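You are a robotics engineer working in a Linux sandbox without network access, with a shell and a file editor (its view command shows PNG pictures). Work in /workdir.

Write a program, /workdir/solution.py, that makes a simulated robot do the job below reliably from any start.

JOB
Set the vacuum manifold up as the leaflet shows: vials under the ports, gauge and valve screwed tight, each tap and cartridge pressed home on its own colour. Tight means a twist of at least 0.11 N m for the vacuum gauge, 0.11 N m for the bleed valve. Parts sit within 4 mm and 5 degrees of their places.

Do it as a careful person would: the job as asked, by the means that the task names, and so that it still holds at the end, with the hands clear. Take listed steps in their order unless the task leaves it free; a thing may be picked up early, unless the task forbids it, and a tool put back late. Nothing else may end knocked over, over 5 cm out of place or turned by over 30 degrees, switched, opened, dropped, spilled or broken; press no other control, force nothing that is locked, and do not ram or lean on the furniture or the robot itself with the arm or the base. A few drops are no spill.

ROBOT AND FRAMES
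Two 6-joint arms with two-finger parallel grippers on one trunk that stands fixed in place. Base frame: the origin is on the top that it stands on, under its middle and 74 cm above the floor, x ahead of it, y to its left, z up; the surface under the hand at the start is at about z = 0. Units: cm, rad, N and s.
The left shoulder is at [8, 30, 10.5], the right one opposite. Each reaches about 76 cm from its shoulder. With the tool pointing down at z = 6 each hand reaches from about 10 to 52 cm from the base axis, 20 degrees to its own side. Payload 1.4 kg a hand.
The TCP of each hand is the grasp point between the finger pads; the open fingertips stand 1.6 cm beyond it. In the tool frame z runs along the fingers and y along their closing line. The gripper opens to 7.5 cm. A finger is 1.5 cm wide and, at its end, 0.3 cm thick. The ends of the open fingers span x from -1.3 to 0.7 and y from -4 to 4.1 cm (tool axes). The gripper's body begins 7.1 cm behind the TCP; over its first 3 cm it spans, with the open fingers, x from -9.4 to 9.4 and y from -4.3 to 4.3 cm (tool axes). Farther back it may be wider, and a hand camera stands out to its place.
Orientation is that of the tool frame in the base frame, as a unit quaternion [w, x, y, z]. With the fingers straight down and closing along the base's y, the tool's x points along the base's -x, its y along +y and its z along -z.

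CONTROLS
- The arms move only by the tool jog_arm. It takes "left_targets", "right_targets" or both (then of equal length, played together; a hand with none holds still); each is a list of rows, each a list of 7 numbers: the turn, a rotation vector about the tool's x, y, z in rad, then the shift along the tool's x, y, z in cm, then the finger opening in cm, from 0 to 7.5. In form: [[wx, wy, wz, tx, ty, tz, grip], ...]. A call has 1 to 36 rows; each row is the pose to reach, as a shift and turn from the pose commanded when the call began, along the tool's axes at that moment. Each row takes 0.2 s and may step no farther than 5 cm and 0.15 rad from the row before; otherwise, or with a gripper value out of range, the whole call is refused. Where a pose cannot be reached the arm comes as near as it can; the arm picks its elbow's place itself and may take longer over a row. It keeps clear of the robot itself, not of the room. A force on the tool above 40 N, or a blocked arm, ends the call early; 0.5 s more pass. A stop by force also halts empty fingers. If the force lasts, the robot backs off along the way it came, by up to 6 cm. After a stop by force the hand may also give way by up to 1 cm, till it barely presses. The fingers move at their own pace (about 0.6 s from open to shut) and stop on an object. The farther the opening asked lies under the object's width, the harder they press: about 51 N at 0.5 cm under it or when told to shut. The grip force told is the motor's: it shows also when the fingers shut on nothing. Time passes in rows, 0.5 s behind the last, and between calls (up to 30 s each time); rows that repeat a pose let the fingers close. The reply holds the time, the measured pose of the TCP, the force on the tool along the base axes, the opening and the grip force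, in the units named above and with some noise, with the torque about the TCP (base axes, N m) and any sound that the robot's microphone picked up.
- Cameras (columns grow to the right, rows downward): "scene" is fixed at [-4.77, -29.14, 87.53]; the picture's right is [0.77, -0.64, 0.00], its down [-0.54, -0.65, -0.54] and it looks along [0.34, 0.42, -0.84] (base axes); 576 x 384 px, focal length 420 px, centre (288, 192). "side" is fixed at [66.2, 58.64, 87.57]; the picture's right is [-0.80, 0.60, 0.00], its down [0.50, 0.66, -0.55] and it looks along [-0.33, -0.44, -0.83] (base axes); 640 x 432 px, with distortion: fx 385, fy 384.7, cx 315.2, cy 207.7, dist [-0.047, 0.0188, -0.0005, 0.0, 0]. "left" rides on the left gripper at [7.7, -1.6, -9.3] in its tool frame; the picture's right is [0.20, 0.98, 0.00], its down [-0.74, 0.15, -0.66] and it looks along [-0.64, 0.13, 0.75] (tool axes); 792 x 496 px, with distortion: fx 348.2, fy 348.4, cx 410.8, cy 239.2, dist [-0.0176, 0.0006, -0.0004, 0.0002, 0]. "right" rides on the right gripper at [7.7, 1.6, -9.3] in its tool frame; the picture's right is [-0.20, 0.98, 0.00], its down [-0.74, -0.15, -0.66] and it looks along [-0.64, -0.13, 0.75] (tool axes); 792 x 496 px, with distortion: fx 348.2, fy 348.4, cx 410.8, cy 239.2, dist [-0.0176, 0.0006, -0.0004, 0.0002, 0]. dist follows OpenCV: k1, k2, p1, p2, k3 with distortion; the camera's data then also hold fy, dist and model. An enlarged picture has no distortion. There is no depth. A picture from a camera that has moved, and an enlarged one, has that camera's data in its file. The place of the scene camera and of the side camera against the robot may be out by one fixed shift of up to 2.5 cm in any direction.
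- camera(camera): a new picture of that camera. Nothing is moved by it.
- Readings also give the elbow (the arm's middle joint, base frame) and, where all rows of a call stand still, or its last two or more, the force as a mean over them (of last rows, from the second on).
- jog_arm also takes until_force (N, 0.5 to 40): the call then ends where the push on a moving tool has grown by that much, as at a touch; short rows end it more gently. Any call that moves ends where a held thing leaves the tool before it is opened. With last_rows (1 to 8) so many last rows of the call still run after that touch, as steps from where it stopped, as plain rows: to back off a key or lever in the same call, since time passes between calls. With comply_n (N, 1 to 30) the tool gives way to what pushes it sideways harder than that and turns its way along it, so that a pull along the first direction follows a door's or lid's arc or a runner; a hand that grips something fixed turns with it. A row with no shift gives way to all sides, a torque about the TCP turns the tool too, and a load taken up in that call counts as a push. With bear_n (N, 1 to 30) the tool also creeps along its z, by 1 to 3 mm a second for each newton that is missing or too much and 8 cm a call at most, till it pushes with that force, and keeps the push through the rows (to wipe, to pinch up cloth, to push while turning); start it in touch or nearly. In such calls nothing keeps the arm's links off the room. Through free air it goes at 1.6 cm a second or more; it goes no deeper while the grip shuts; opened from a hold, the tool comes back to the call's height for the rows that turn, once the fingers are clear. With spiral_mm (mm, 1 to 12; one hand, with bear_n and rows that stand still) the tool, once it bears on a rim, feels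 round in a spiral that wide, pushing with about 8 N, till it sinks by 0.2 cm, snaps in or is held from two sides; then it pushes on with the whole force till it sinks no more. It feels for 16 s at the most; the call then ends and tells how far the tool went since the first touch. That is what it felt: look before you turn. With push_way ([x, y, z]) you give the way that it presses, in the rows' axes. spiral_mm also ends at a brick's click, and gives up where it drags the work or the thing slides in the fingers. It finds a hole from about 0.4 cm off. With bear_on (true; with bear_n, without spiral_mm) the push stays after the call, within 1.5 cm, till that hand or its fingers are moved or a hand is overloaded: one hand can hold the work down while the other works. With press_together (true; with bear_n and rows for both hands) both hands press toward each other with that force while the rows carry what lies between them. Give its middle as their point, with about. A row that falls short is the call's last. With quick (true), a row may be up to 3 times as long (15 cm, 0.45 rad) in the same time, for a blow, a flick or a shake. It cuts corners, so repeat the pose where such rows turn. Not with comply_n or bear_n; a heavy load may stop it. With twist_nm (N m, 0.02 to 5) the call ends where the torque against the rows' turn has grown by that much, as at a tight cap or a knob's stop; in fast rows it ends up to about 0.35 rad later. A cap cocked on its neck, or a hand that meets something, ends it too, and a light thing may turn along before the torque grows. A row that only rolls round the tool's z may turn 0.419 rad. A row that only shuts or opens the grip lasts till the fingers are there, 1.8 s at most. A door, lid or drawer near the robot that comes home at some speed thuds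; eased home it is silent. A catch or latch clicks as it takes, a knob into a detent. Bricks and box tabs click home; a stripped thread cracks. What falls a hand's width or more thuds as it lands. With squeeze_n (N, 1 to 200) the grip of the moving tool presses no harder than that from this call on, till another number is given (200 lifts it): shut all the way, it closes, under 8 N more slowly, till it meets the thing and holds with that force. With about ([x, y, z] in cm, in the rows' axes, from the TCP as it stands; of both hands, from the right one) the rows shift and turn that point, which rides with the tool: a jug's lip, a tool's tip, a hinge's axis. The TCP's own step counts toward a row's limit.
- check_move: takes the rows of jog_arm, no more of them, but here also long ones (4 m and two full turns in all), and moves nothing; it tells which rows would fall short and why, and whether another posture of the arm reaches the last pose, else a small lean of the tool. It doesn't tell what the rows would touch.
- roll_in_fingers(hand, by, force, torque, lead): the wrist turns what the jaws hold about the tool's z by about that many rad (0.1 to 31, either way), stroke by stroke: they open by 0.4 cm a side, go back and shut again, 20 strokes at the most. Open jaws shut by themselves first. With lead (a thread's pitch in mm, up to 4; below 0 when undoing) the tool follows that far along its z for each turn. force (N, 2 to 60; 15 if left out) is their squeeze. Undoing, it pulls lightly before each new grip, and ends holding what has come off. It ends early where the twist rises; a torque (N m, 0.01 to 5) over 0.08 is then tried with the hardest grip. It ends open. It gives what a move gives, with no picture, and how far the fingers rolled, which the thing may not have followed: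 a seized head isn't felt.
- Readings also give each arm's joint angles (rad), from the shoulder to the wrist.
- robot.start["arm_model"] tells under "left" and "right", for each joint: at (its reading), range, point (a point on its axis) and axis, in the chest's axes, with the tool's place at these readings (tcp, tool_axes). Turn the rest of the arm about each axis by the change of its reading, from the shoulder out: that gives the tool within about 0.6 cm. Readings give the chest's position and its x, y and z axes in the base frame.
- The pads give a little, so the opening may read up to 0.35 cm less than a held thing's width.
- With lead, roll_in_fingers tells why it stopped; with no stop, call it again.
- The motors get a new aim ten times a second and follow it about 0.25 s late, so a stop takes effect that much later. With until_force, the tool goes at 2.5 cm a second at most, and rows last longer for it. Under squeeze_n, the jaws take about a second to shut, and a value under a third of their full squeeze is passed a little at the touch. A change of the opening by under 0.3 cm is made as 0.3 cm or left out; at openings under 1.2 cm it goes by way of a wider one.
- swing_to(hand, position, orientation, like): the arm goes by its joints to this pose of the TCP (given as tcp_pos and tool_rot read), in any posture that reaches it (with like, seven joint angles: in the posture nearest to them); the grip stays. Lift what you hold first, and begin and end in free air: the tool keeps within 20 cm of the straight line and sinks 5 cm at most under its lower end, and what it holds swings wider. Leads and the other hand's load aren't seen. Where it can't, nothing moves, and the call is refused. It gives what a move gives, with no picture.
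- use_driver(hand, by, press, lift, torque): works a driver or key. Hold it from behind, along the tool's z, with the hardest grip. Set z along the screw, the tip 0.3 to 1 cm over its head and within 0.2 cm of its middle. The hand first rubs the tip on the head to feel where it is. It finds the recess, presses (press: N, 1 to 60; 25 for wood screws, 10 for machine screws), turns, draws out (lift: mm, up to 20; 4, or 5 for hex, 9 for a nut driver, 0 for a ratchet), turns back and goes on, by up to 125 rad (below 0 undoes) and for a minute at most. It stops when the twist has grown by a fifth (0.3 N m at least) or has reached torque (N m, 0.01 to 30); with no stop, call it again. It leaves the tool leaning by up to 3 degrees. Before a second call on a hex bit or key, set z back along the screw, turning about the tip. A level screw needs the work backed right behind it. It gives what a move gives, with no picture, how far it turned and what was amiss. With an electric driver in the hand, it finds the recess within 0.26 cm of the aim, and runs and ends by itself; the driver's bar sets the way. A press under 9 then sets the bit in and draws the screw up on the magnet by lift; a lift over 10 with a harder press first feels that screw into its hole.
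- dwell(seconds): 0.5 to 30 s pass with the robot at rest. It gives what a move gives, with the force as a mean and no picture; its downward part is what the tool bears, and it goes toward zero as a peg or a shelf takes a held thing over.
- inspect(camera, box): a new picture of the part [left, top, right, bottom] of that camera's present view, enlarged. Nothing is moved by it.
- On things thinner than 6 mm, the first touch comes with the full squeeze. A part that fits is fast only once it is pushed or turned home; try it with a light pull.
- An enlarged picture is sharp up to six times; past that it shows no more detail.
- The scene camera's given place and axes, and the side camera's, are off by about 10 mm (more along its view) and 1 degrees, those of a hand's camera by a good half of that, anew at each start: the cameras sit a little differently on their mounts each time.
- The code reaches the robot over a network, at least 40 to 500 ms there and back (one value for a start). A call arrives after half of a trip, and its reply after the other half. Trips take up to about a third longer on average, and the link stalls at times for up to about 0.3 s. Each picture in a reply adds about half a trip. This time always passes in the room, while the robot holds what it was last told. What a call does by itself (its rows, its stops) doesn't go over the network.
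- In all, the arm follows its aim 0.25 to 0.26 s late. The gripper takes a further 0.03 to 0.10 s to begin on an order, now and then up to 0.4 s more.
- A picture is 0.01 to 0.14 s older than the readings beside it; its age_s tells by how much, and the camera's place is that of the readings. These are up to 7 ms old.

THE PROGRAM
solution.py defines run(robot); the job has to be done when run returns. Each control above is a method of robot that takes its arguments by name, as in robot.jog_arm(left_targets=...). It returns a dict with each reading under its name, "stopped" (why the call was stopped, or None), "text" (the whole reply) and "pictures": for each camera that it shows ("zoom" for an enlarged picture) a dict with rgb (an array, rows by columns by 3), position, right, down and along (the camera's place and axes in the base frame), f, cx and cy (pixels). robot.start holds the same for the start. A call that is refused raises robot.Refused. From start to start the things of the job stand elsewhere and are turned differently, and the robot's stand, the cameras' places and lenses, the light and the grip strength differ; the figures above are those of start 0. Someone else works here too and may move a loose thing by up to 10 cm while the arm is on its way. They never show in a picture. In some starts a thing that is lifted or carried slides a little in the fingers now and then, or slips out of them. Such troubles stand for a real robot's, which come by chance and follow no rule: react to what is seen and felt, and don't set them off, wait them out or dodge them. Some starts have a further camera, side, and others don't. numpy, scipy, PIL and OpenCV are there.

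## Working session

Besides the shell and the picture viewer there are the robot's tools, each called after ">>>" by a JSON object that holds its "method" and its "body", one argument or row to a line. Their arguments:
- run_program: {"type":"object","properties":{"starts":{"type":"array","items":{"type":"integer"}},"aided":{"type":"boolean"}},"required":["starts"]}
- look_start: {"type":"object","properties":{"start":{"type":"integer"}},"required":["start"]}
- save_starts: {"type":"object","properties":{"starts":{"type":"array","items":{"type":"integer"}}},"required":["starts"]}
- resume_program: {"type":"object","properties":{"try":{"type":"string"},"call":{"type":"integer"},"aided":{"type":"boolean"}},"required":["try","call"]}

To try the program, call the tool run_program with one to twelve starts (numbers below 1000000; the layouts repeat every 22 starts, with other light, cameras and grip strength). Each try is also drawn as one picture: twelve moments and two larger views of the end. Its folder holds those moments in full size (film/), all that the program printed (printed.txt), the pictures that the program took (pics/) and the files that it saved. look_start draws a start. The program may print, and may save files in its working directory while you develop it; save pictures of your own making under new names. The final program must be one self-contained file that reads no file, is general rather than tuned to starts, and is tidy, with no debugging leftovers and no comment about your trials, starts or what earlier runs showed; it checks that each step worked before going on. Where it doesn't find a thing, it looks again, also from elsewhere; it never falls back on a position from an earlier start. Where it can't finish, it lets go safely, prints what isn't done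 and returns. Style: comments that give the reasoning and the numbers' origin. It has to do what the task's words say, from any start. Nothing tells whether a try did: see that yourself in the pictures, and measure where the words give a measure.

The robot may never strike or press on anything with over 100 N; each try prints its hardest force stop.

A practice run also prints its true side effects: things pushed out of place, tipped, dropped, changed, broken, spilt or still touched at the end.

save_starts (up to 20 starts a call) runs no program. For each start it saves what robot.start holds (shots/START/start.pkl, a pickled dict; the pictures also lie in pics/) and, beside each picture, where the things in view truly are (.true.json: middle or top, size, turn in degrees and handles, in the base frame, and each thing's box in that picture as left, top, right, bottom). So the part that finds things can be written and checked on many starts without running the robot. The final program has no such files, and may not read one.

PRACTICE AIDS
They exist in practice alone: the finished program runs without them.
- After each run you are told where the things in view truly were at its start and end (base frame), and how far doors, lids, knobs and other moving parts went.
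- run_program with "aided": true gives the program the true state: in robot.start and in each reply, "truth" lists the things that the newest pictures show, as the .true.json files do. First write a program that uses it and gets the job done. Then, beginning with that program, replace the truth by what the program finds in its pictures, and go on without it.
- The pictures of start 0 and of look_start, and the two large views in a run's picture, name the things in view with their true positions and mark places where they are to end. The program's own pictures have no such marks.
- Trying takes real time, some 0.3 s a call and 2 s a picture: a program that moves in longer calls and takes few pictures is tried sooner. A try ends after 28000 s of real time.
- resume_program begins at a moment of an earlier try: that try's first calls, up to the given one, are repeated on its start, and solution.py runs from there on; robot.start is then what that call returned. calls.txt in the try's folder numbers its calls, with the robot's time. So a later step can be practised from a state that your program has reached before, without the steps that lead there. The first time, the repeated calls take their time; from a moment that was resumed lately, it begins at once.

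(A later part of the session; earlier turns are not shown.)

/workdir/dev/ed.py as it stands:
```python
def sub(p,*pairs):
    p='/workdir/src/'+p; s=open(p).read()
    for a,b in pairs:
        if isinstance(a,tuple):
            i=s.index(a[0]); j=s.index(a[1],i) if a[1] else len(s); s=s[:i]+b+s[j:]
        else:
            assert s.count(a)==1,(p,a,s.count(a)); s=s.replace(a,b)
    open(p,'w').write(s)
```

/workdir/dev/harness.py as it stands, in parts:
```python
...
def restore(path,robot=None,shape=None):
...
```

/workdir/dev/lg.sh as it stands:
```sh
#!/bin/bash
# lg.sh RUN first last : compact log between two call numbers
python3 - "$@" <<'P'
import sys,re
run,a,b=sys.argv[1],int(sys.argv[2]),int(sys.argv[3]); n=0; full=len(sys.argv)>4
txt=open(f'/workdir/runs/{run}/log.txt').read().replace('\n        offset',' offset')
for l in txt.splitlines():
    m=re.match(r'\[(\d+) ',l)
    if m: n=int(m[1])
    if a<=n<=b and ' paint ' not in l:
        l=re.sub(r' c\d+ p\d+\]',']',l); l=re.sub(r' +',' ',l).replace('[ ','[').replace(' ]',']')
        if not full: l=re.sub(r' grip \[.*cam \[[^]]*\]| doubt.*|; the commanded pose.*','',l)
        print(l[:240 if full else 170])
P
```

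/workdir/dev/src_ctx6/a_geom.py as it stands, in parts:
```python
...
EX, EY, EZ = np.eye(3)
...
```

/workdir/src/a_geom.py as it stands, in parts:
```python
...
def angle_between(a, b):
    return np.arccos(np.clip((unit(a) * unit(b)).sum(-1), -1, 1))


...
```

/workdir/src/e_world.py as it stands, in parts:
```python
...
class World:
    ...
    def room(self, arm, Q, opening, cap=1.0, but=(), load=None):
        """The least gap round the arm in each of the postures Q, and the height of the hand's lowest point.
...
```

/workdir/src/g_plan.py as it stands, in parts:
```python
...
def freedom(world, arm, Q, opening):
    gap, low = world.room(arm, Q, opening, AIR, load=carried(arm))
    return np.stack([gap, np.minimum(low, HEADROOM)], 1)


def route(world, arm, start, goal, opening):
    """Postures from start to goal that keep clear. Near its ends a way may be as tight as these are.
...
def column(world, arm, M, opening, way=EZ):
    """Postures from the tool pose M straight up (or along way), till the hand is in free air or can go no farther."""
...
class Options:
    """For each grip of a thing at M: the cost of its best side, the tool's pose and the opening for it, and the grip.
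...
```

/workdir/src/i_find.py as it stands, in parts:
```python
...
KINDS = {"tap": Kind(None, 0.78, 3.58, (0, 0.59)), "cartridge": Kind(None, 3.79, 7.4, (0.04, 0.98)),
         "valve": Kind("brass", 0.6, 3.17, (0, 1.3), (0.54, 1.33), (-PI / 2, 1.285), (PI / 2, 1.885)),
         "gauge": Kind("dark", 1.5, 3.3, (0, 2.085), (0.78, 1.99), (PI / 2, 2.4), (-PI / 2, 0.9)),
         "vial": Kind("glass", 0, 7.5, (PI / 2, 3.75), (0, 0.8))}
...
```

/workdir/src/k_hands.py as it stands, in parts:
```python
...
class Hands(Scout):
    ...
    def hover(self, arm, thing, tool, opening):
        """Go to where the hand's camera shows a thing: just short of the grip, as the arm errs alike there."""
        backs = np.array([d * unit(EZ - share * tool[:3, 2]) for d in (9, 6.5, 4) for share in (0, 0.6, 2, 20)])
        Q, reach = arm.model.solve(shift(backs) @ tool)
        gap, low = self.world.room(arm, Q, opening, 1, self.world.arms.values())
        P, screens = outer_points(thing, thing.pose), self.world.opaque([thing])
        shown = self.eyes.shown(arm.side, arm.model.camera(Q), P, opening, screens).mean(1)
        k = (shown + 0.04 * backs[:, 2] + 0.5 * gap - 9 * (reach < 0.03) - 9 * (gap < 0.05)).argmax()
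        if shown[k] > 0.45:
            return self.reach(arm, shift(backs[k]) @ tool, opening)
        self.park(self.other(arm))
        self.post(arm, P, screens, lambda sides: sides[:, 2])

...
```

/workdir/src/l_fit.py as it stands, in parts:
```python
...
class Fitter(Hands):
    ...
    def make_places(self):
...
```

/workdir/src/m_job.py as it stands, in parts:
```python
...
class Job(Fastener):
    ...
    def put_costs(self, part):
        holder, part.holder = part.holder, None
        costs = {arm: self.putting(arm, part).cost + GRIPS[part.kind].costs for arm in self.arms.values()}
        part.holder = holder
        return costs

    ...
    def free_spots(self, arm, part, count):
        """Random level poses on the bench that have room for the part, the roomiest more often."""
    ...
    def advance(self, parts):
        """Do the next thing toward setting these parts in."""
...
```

```bash
cd /workdir/dev; cat > f7.py <<'E'
from sv import *
from m_job import *
import g_plan,j_survey,k_hands
class Done(Exception): pass
def travel(world,arm,M,opening=None,way=EZ):
    up,down=column(world,arm,arm.tool,arm.opening),column(world,arm,M,opening or arm.opening,way)[::-1]
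    print(' travel',arm.side,'q',arm.q,'up',len(up),'down',len(down),'free',freedom(world,arm,np.array([up[0],up[-1],down[0],down[-1]]),max(arm.opening,opening or 0)).T.tolist().__repr__()[:0],freedom(world,arm,np.array([up[0],up[-1],down[0],down[-1]]),max(arm.opening,opening or 0)).T.ravel(),'to',down[0], 'noarm',world.room(arm,np.array([up[-1],down[0]]),3,1.5,list(world.arms.values()))[0])
    t0=time.time()
    try: Q=route(world,arm,up[-1],down[0],max(arm.opening,opening or 0))
    finally: print('  t',round(time.time()-t0,1))
    arm.q=down[-1]; print('  ok',len(Q))
    if np.abs(arm.q-arm.parked).max()>.3: raise Done
j_survey.travel=travel
for run,name in ((33,897),(33,907),(39,787),(40,1060),(40,1155)):
    S=restore(f'/workdir/runs/014_start{run}/s{name}.pkl'); S.make_places(); S.manifold_is_fresh=False; print(run,name)
    try: S.advance([p for p in S.taps if p not in S.built])
    except Done: pass
    except Trouble as e: print('  TROUBLE',e)
    except Exception as e: print('  other',repr(e)[:80])
E
python f7.py 2>&1 | cut -c1-220
```

```text
33 897
 travel right q [ 0.77 -0.16  1.9   0.61 -0.35 -0.27] up 1 down 1 free  [1.5 1.5 1.5 1.5 9.5 9.5 9.5 9.5] to [ 0.   -0.45  1.4   1.2   0.    0.  ] noarm [1.5 1.5]
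  t 0.0
  ok 29
 travel left q [-0.62 -0.31  1.87  1.32 -0.08 -0.74] up 3 down 1 free  [1.05 1.5  1.5  1.5  9.5  9.5  9.5  9.5 ] to [-0.63 -0.1   1.68  1.49  0.03 -0.21] noarm [1.5 1.5]
  t 0.0
  ok 6
33 907
 travel left q [-0.12 -0.42  2.07  1.4   0.39 -1.67] up 2 down 1 free  [1.06 1.5  1.5  1.5  9.5  9.5  9.5  9.5 ] to [-1.18 -0.46  1.99  1.46 -0.3   1.72] noarm [1.5 1.5]
  t 0.0
  ok 52
39 787
 travel left q [-0.31 -0.28  1.86  1.3  -0.24 -1.01] up 3 down 1 free  [1.15 1.5  1.5  1.5  9.5  9.5  9.5  9.5 ] to [-0.11 -0.36  1.66  1.39  0.32  0.56] noarm [1.5 1.5]
  t 0.0
  ok 17
40 1060
 travel right q [ 1.28 -0.63  2.2   0.71 -0.12 -0.26] up 1 down 1 free  [1.5 1.5 1.5 1.5 9.5 9.5 9.5 9.5] to [-0.26 -0.45  1.4   1.2  -0.   -0.  ] noarm [1.5 1.5]
  t 0.1
  ok 53
 travel left q [-0.52  0.11  1.73  1.15  0.56 -1.74] up 3 down 1 free  [0.97 1.5  1.5  1.5  9.5  9.5  9.5  9.5 ] to [-0.94  0.09  1.29  1.28 -0.17 -0.26] noarm [1.5 1.5]
  t 0.0
  ok 21
40 1155
 travel left q [-0.94  0.03  1.64  0.97 -0.28 -0.52] up 6 down 1 free  [0.71 1.5  1.5  1.5  9.5  9.5  9.5  9.5 ] to [ 1.25 -0.45  1.4   1.2   0.    0.  ] noarm [1.5 1.5]
  t 0.0
  ok 57
 travel right q [ 0.4  -0.63  2.45  0.42 -0.67  0.43] up 1 down 1 free  [1.5 1.5 1.5 1.5 9.5 9.5 9.5 9.5] to [ 1.26  0.53  0.84  1.78  0.51 -1.53] noarm [1.5 1.5]
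  t 2.4
 travel right q [ 0.4  -0.63  2.45  0.42 -0.67  0.43] up 1 down 1 free  [1.5 1.5 1.5 1.5 9.5 9.5 9.5 9.5] to [ 1.26  0.53  0.84  1.78  0.51 -1.53] noarm [1.5 1.5]
  t 2.2
  TROUBLE no free way for the right arm
```

```bash
cd /workdir/dev; python - <<'E'
from ed import sub
sub('k_hands.py',("for d in (9, 6.5, 4) for","for d in (9, 6.5, 4, 2.8) for"),
('''        k = (shown + 0.04 * backs[:, 2] + 0.5 * gap - 9 * (reach < 0.03) - 9 * (gap < 0.05)).argmax()
''','''        shown *= (reach > 0.03) & (gap > 0.05)
        k = ((shown + 0.04 * backs[:, 2] + 0.5 * gap) * (shown > 0.45)).argmax()
'''))
E
./lg.sh 014_start35 515 562 | grep -v "post\|close on\|opening" | tail -16; ls ../runs/014_start35/s5[345]*.pkl | tr '\n' ' '; ./lg.sh 014_start39 975 992 | grep -v "post\|close on" | tail -6;  ls ../runs/014_start39/s9[789]*.pkl
```

```text
[559 t1305] TROUBLE there is no spot to put the valve down
[559 t1305] TROUBLE there is no spot to put the valve down
[559 t1305] TROUBLE there is no spot to put the valve down
[559 t1305] TROUBLE there is no spot to put the valve down
[559 t1305] TROUBLE there is no spot to put the valve down
[559 t1305] TROUBLE there is no spot to put the valve down
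[559 t1305] TROUBLE there is no spot to put the valve down
[559 t1305] TROUBLE there is no spot to put the valve down
[559 t1305] TROUBLE there is no spot to put the valve down
[559 t1305] TROUBLE there is no spot to put the valve down
[559 t1305] TROUBLE there is no spot to put the valve down
[559 t1305] TROUBLE there is no spot to put the valve down
[559 t1305] TROUBLE there is no spot to put the valve down
[559 t1305] TROUBLE there is no spot to put the valve down
[559 t1305] TROUBLE there is no spot to put the valve down
[560 t1343] END ['valve', 'red tap', 'yellow tap', 'green tap', 'blue tap', 'purple tap', 'red cartridge', 'yellow cartridge', 'green cartridge', 'blue cartridge', 'purpl
../runs/014_start35/s532.pkl ../runs/014_start35/s537.pkl ../runs/014_start35/s545.pkl ../runs/014_start35/s550.pkl ../runs/014_start35/s559.pkl [989 t1970] TROUBLE there is no spot to put the red tap down
[989 t1970] TROUBLE there is no spot to put the red tap down
[989 t1970] TROUBLE there is no spot to put the red tap down
[989 t1970] TROUBLE there is no spot to put the red tap down
[989 t1970] TROUBLE there is no spot to put the red tap down
[990 t1996] END ['red tap', 'yellow tap', 'green tap', 'blue tap', 'red cartridge', 'yellow cartridge', 'green cartridge', 'blue cartridge', 'purple cartridge']
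../runs/014_start39/s978.pkl
../runs/014_start39/s989.pkl
```

```bash
cd /workdir/dev; ./lg.sh 014_start35 515 558 | grep -v "post\|close on\|opening" | tail -14;  ./lg.sh 014_start39 975 988 | grep -v "post\|close on" | tail -6; cat > f8.py <<'E'
from sv import *
from m_job import *
for run,name in ((35,545),(35,559),(39,989)):
    S=restore(f'/workdir/runs/014_start{run}/s{name}.pkl'); S.make_places(); S.manifold_is_fresh=False
    arm=[a for a in S.arms.values() if a.load][0]; t=arm.load
    print(run,name,arm.side,t.name,'slant',np.degrees(angle_between(t.grip[:3,2],-EZ)).round(),'x',t.grip[:3,0],'y',t.grip[:3,1],'p',t.grip[:3,3],'w',t.width)
    for rest in KINDS[t.kind].poses:
        c=np.array([Options(S.world,arm,t,M,False,3).cost[0] for M in S.free_spots(arm,t,150)@rest]); print('  rest',rest[2,2].round(2),np.isfinite(c).sum(),c.min().round(1))
    print('  puts',{a.side:c.min().round(1) for a,c in S.put_costs(t).items()})
E
python f8.py
```

```text
[518 t1222] stage valve 30 cost 30.9 [34. 21.56 1.28] slope -1.0
[523 t1234] PLAN valve 27.3
[526 t1239] take valve left slant 135 width 2.64 open 4.4 askew 0 score 0.87 60 moved [-0.03 0.02 0.04] at [34. 21.56 1.28]
[532 t1249] stage valve 30 cost 30.9 [34. 19.06 1.28] slope -1.0
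[537 t1260] PLAN valve 30.3
[540 t1266] take valve left slant 135 width 2.64 open 4.4 askew 0 score 0.84 58 moved [-0.11 0.07 -0.02] at [34. 19.06 1.28]
[545 t1276] stage valve 30 cost 30.9 [39. 21.56 1.28] slope -1.0
[550 t1290] PLAN valve 33.3
[553 t1296] take valve left slant 135 width 2.64 open 4.4 askew 0 score 0.82 57 moved [0.14 -0.3 0.02] at [39. 21.56 1.28]
[976 t1949] measure [(0.02, 66, 0), (0.45, 66, 0), (0.03, 173, 0), (0.07, 86, 0)] offset [0.06 -0.09 0.12] tilt [0.2 -0.2] yaw -154.8
[978 t1949] measure [(0.03, 67, 0), (0.46, 67, 0), (0.04, 174, 0), (0.08, 85, 0)] offset [0.13 -0.21 0.11] tilt [0.3 -0.3] yaw -154.7
[978 t1949] TROUBLE the yellow tap does not sit in its place
[978 t1949] PLAN red tap 7.3
[981 t1960] take red tap right slant 120 width 1.12 open 2.9 askew 0 score 0.98 100 moved [0.1 0.05 -0.] at [44.78 -31.35 0.62]
[987 t1969] opening 0.97 want 1.12
35 545 left valve slant 134.0 x [0.04 0.69 0.72] y [-1.    0.06 -0.  ] p [ 0.03 -0.01  1.6 ] w 2.64
  rest 0.0 0 inf
  rest 0.51 0 inf
  rest -1.0 150 0.8
  rest 1.0 0 inf
  puts {'left': np.float64(0.8), 'right': np.float64(2.1)}
35 559 left valve slant 131.0 x [0.66 0.01 0.75] y [-0.01  1.    0.  ] p [ 0.05 -0.03  1.49] w 2.64
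  rest 0.0 0 inf
  rest 0.51 0 inf
  rest -1.0 0 inf
  rest 1.0 0 inf
  puts {'left': np.float64(0.8), 'right': np.float64(2.1)}
39 989 right red tap slant 106.0 x [ 0.07 -0.26 -0.96] y [0.97 0.25 0.01] p [-0.19  0.78  3.19] w 1.12
  rest 0.0 0 inf
  puts {'left': np.float64(0.8), 'right': np.float64(6.5)}
```

```bash
cd /workdir; ls; wc -l src/*.py
```

```text
dev
dump.py
dump2.py
old
pics
runs
shots
solution.py
src
start0
tools_montage.py
v
   197 src/a_geom.py
   338 src/b_vision.py
   204 src/c_shapes.py
   165 src/d_calib.py
   165 src/e_world.py
   218 src/f_arm.py
   255 src/g_plan.py
   157 src/h_eyes.py
   342 src/i_find.py
   289 src/j_survey.py
   221 src/k_hands.py
   257 src/l_fit.py
   431 src/m_job.py
  3239 total
```

```bash
cd /workdir; cat src/g_plan.py
```

```text
from f_arm import *  #dev


# ======================================================================================
# Ways through the air
# ======================================================================================

AIR, HEADROOM = 1.5, 9.5        # gap kept on the way; height kept, so that a vial that was moved is still cleared
RANDOM = np.random.default_rng(0)


def carried(arm):
    if arm.load is None:
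        return None
    return np.c_[apply(inv(arm.load.grip), arm.load.balls[:, :3]), arm.load.balls[:, 3]]


def distances(side, Q):
    """Way (cm) of the hand's outer points from each posture to the next."""
    P = apply(forward(side, Q), [[0, 0, 4], [10, 0, -11], [-9, 0, -8]])
    return norm(np.diff(P, axis=0), axis=2).max(1)


def between(side, a, b, step=1.5):
    rough = a + np.outer(np.linspace(0, 1, 9), b - a)
    return a + np.outer(np.linspace(0, 1, int(8 * distances(side, rough).max() / step) + 2), b - a)


def freedom(world, arm, Q, opening):
    gap, low = world.room(arm, Q, opening, AIR, load=carried(arm))
    return np.stack([gap, np.minimum(low, HEADROOM)], 1)


def route(world, arm, start, goal, opening):
    """Postures from start to goal that keep clear. Near its ends a way may be as tight as these are.
    Where the straight way is blocked, two random trees grow from the ends till they meet."""
    ends = freedom(world, arm, np.array([start, goal]), opening)
    at_ends = forward(arm.side, np.array([start, goal]))[:, :3, 3]
    size = np.array([1.5, 1.5, 1.2, 0.8, 0.8, 0.6])         # how much each joint moves the hand

    def advance(a, b, margin):
        """The way from a to b, and how many of its postures are clear."""
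        Q = between(arm.side, a, b)
        tools = forward(arm.side, Q)
        away = norm(tools[:, None, :3, 3] - at_ends, axis=2)
        need = (ends - [0.05, 0.3] + np.maximum(away - 2, 0)[..., None] * [0.08, 0.25] * margin).min(1)
        clear = (freedom(world, arm, Q, opening) >= np.minimum(need, margin * np.array([AIR, HEADROOM])) - 0.01).all(1)
        again, reach = inverse(arm.side, tools)     # the robot is told poses, so each must give its posture back
        clear &= (np.abs(again - Q).max(1) < 0.01) & (reach > -0.03)
        return Q, np.argmin(np.r_[True, clear[1:], False])

    def linked(a, b, margin):
        Q, count = advance(a, b, margin)
        return count == len(Q)

    if linked(start, goal, 1):
        return between(arm.side, start, goal)
    trees = [[[start]], [[goal]]]       # each node is kept as the whole way to it
    for n in range(500):
        margin = 1 if n < 120 else 0.5
        near, far = trees[n % 2], trees[1 - n % 2]
        # Most free ways have the arm raised.
        aim = start + RANDOM.uniform() * (goal - start) + RANDOM.normal([0, -0.4, -0.1, -0.1, 0, 0], 0.25 + n / 600)
        way = min(near, key=lambda way: norm((way[-1] - aim) * size)) if n % 3 else near[RANDOM.integers(len(near))]
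        Q, count = advance(way[-1], np.clip(aim, Q_LOW + 0.05, Q_HIGH - 0.05), margin)
        if count < 3:
            continue
        near.append(way + [Q[min(count, 14) - 1]])
        back = min(far, key=lambda way: norm((way[-1] - near[-1][-1]) * size))
        if linked(near[-1][-1], back[-1], margin):
            stops = (near[-1] + back[::-1])[::1 - 2 * (n % 2)]
            way = [0]
            while way[-1] < len(stops) - 1:         # skip the stops that are not needed
                way.append(next((k for k in range(len(stops) - 1, way[-1] + 1, -1)
                                 if linked(stops[way[-1]], stops[k], margin)), way[-1] + 1))
            return np.vstack([between(arm.side, stops[i], stops[j]) for i, j in zip(way, way[1:])])
    raise NoWay(f"no free way for the {arm.side} arm")


def column(world, arm, M, opening, way=EZ):
    """Postures from the tool pose M straight up (or along way), till the hand is in free air or can go no farther."""
    Q, reach = arm.model.solve(shift(np.outer(np.arange(0, 16, 0.7), way)) @ M)
    gap, low = freedom(world, arm, Q, opening).T
    worse = (reach < min(0.03, reach[0] - 0.001)) | (gap < min(gap[0] - 0.15, 0.3))
    done = (gap >= AIR) & (low >= HEADROOM)
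    return Q[:min(np.argmax(np.r_[worse, True]), np.argmax(np.r_[done, True]) + 1)]


def paced(side, Q, speed):
    """The rows (0.2 s each) that run through Q at speed cm a row, with a soft start and end."""
    way = np.r_[0, np.cumsum(np.maximum(distances(side, Q), 22 * np.abs(np.diff(Q, axis=0)).max(1)))]
    marks = [0.0]
    while marks[-1] < way[-1]:
        marks.append(marks[-1] + min(speed, 0.7 + 0.6 * marks[-1], 0.5 + 0.35 * (way[-1] - marks[-1])))
    return np.stack([np.interp(marks[1:] or [0], way, q) for q in Q.T], 1)


def travel(world, arm, M, opening=None, way=EZ):
    """Rise, cross over and come down (against way) to the tool pose M. An empty hand sets its opening aloft."""
    opening = opening if arm.load is None else None
    widest = max(arm.opening, opening or 0)
    up, down = column(world, arm, arm.tool, arm.opening), column(world, arm, M, opening or arm.opening, way)[::-1]
    across = route(world, arm, up[-1], down[0], widest)
    if opening is not None and abs(opening - arm.grip) > 0.25:
        if len(up) > 1:
            arm.follow(paced(arm.side, up, 3))
        up, arm.grip = up[-1:], float(opening)
    arm.follow(paced(arm.side, np.vstack([up, across, down]), 3.6))


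def glide(world, arm, M, speed=2.0):
    """Go straight to a tool pose near by if that way is no tighter than its ends, else travel there."""
    Q = arm.line(M, 0.7)
    gap, low = freedom(world, arm, np.vstack([arm.q, Q]), arm.grip).T
    if gap.min() < min(gap[0], gap[-1], 0.6) - 0.1 or low.min() < min(low[0], low[-1]) - 0.3 or len(Q) > 30 \
            or np.abs(np.diff(np.vstack([arm.q, Q]), axis=0)).max() > 0.25:
        return travel(world, arm, M)
    arm.follow(paced(arm.side, np.vstack([arm.q, Q]), speed))


# ======================================================================================
# Grips. A grip is the tool's pose in the thing's frame. Round parts take it from any side.
# ======================================================================================

# For each kind: the radius where it is held, heights for grips from the side and from the top, the squeeze (N).
# The deeper grips from the top are there because an upright hand reaches only 15 to 17 cm high.
HOLDS = {"tap": (0.56, [2.8, 3.05, 3.25], [2.9, 1.9], 45), "cartridge": (0.8, [2.8, 3.8, 4.8, 5.8], [], 45),
         "vial": (0.8, [4.0, 5.5, 6.8], [6.7, 5.9], 18), "valve": (1.32, [2.35], [2.1, 1.0], 45),
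         "gauge": (2.085, [2.4], [2.1, 1.0], 45), "rack": (None, [], [7.2, 5.9], 50), "cover": (None, [], [4.5], 50)}
# Where else a part can be taken to get it out of a corner: waists (radius, height), and its length.
MAKESHIFTS = {"tap": ([(0.18, 0.05)], 3.58), "cartridge": ([(0.2, 0.05), (0.8, 1.7), (0.8, 6.4)], None),
              "vial": ([(0.8, 1.2), (0.8, 2.5)], None), "valve": ([(0.75, 0.75)], 3.17), "gauge": ([(0.75, 0.75)], 3.3)}
PAD_END = np.array([[0.74, 1.15], [0.6, TIP], [-0.3, TIP], [-0.54, 1.07], [-1.35, 0.1]])      # x, z


def leaning_grip(slant, flip, height, pad):
    """The tool leans by slant from the part's axis toward its x. pad: the pads' point (x, z) on that axis."""
    sin, cos = np.sin(slant), np.cos(slant)
    return frame([-sin, 0, -cos], flip * np.array([-cos, 0, sin]), [0, 0, height]) @ shift(-pad[0], 0, -pad[1])


class Grips:
    """Some grips, each with its pose, the width between the jaws, its cost and how far it leans from the axis."""

    def __init__(self, rows, is_round):
        self.poses, self.widths, self.costs, self.slants = (np.array(v) for v in zip(*rows))
        self.turns = turn(EZ, np.arange(24 if is_round else 1) * PI / 12)


def side_grip(slant, flip, height, past):
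    """A grip from the side in which the fingers reach past the part's axis by just so much."""
    inward, pad = np.array([flip * np.cos(slant), np.sin(slant)]), np.array([0.1, 0.9])
    return leaning_grip(slant, flip, height, pad + ((PAD_END @ inward).max() - past - pad @ inward) * inward)


def grips_for(kind):
    radius, sides, tops, _ = HOLDS[kind]
    rows = []
    for flip in (1, -1):
        if radius is None:
            half, y = (2.02, 1.28) if kind == "rack" else (2.48, 1.8)
            rows += [(flat(0, y, k * PI / 2) @ leaning_grip(slant, flip, h, (0, 0.3)),
                      2 * half + 0.25 if k % 2 else 1.1, slant + 1.5 * (k % 2), slant)
                     for k in range(4) for slant in np.radians([0, 10, 20, 30, 40]) for h in tops]
            continue
        for slant in np.radians([0, 10, 20, 30]):
            # A deep grip that leans meets the axis farther up the pads, at the part's top.
            rows += [(leaning_grip(slant, flip, tops[0], (0.1 - 0.35 * depth, 0.65 - depth)), 2 * radius, 0.2 * depth, slant)
                     for depth in tops[0] - np.array(tops)] if tops else []
        deepest = min(radius - 0.17, 1.0)       # the bench under a lying part stops the fingers
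        for slant in np.radians([42, 48, 56, 65, 77, 90, 105, 120, 135]):
            rows += [(side_grip(slant, flip, h, past), 2 * radius, 0.5 / past - 0.3, slant)
                     for past in (deepest, deepest - 0.15 * (1 + (radius > 1))) for h in sides]
        waists, length = MAKESHIFTS[kind]
        rows += [(side_grip(slant, flip, h, past), 2 * r, 1.2 + 0.5 / past, slant)
                 for r, h in waists for slant in np.radians([60, 75, 90, 105, 120]) for past in (deepest, 0.3)]
        if length:      # from end to end
            rows += [(shift(0, 0, length / 2) @ turn(EX, PI / 2) @ side_grip(PI / 2, flip, 0, deepest), length, 2, PI / 2)]
        if kind in BOSSES:      # for one that stands on its head
            rows += [(leaning_grip(slant, flip, 2.2, (0.1, 0.75)), 2 * radius, 2, slant) for slant in np.radians([128, 135, 142])]
    return Grips(rows, radius is not None)


GRIPS = {kind: grips_for(kind) for kind in HOLDS}


def present_grip(thing):
    """The grip that a thing is held in, turned about its axis so that it compares with those of GRIPS."""
    M, is_round = thing.grip, thing.kind not in ("rack", "cover")
    M = turn(EZ, np.arctan2(M[0, 1], M[1, 1]) * is_round) @ M
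    return Grips([(M, thing.width, 0, angle_between(M[:3, 2], -EZ))], is_round)


class Options:
    """For each grip of a thing at M: the cost of its best side, the tool's pose and the opening for it, and the grip.

    The arm must reach there and lift higher. A hand that takes the thing has the thing in its way too.
    askew: let the open hand stand turned and shifted against a light part, which the jaws square up as they shut.
    """

    def __init__(self, world, arm, thing, M, taking, lift, wanted=True, extra=None, askew=False):
        held = thing.holder is arm and not taking
        grips = present_grip(thing) if held else GRIPS[thing.kind]
        count = len(grips.poses)
        self.cost, self.opening = np.full(count, np.inf), np.zeros(count)
        self.tool, self.grip = np.zeros((2, count, 4, 4))
        style, side = (k.ravel() for k in np.meshgrid(np.flatnonzero(np.ones(count) * wanted), np.arange(len(grips.turns))))
        level = np.arctan2(M[2, 1], M[2, 0]) if len(grips.turns) > 1 else 0     # a lying part's side that is up
        local = turn(EZ, level) @ grips.turns[side] @ grips.poses[style]
        tools = M @ local
        lean = np.abs(tools[:, 2, 1])       # of the closing line: jaws that lean press a lying part aside
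        keep = np.flatnonzero((tools[:, 2, 2] < (-0.6 if askew else 0.05)) & (lean < 0.45))
        draw = np.random.default_rng(0)     # the same tries each time, so that what was planned is found again
        keep = draw.choice(keep, 2500) if askew and len(keep) else keep
        style, local, tools, cost = style[keep], local[keep], tools[keep], 4 * lean[keep]
        if askew:
            yaw, aside = draw.uniform(-0.55, 0.55, (2, len(keep)))
            about = shift(tools[:, :3, 3])
            tools = shift(aside[:, None] * tools[:, :3, 1] * [1, 1, 0]) @ about @ turn(EZ, yaw) @ inv(about) @ tools
            cost += 1 + 3 * np.abs(yaw) + 2 * np.abs(aside)
        keep = inverse(arm.side, tools)[1] > -0.1
        style, local, tools, cost = style[keep], local[keep], tools[keep], cost[keep]
        if not len(style):
            return
        Q, reach = arm.model.solve(tools, 2)
        reach = np.minimum(reach, arm.model.solve(shift(0, 0, lift) @ tools, 1)[1] + 0.03)
        # A grip that is only planned has to leave some margin, as the real one will be a little off it.
        cost += np.where(reach > (0.03 if held else 0.07), 0.12 / np.clip(reach, 0.04, 0.4), np.inf)
        cost += 0 if extra is None else extra(tools, Q)
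        for hand, tried in thing.failed:        # what has gone wrong once is not tried in just the same way
            cost += 2 * (hand == arm.side) * (norm(to_twist(inv(tried) @ tools) * [8, 8, 8, 1, 1, 1], axis=1) < 2.5)
        width, gap, opening = grips.widths[style], np.full(len(style), -1.0), np.zeros(len(style))
        own = thing.shape.placed(M) if taking else []
        for w in np.unique(width):
            k = np.flatnonzero(np.isfinite(cost) & (width == w))
            balls = hand_balls(arm.side, round(w, 1))
            k = k[(apply(tools[k], balls[:, :3])[..., 2] - balls[:, 3]).min(1) > 0.05]
            if taking and len(k):       # the shut jaws must bear on nothing but the part's waist
                k = k[room_between(thing.shape.solids, apply(local[k], balls[:, :3]), balls[:, 3], 0.1) > -0.1]
            for spare in (0.25, 0.4, 0.6, 0.9, 1.4)[:4 + askew] if taking else (0.45,):
                if not len(k):
                    break
                outer, low = world.room(arm, Q[k], w + 2 * spare, 0.8, [thing, *world.arms.values()])
                balls = hand_balls(arm.side, round(w + 2 * spare, 1))
                inner = room_between(own, apply(tools[k], balls[:, :3]), balls[:, 3], 0.8)
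                now = np.minimum(inner, outer)
                better = (now > gap[k]) & (low > 0.06)
                gap[k[better]], opening[k[better]] = now[better], w + 2 * spare
                k = k[(outer > inner) & (low > 0.06)]       # these may gain by a wider opening
        # If nothing else is left, a finger may graze something: the arm is soft, and a light part gives way.
        cost += np.where(gap > (-0.05 if held else -0.12 if askew else 0.06),
                         0.4 / (np.maximum(gap, 0) + 0.04) - 60 * np.minimum(gap, 0), np.inf)
        for k in np.argsort(-cost):
            n = style[k]
            self.cost[n], self.tool[n], self.opening[n], self.grip[n] = cost[k], tools[k], opening[k], local[k]
```

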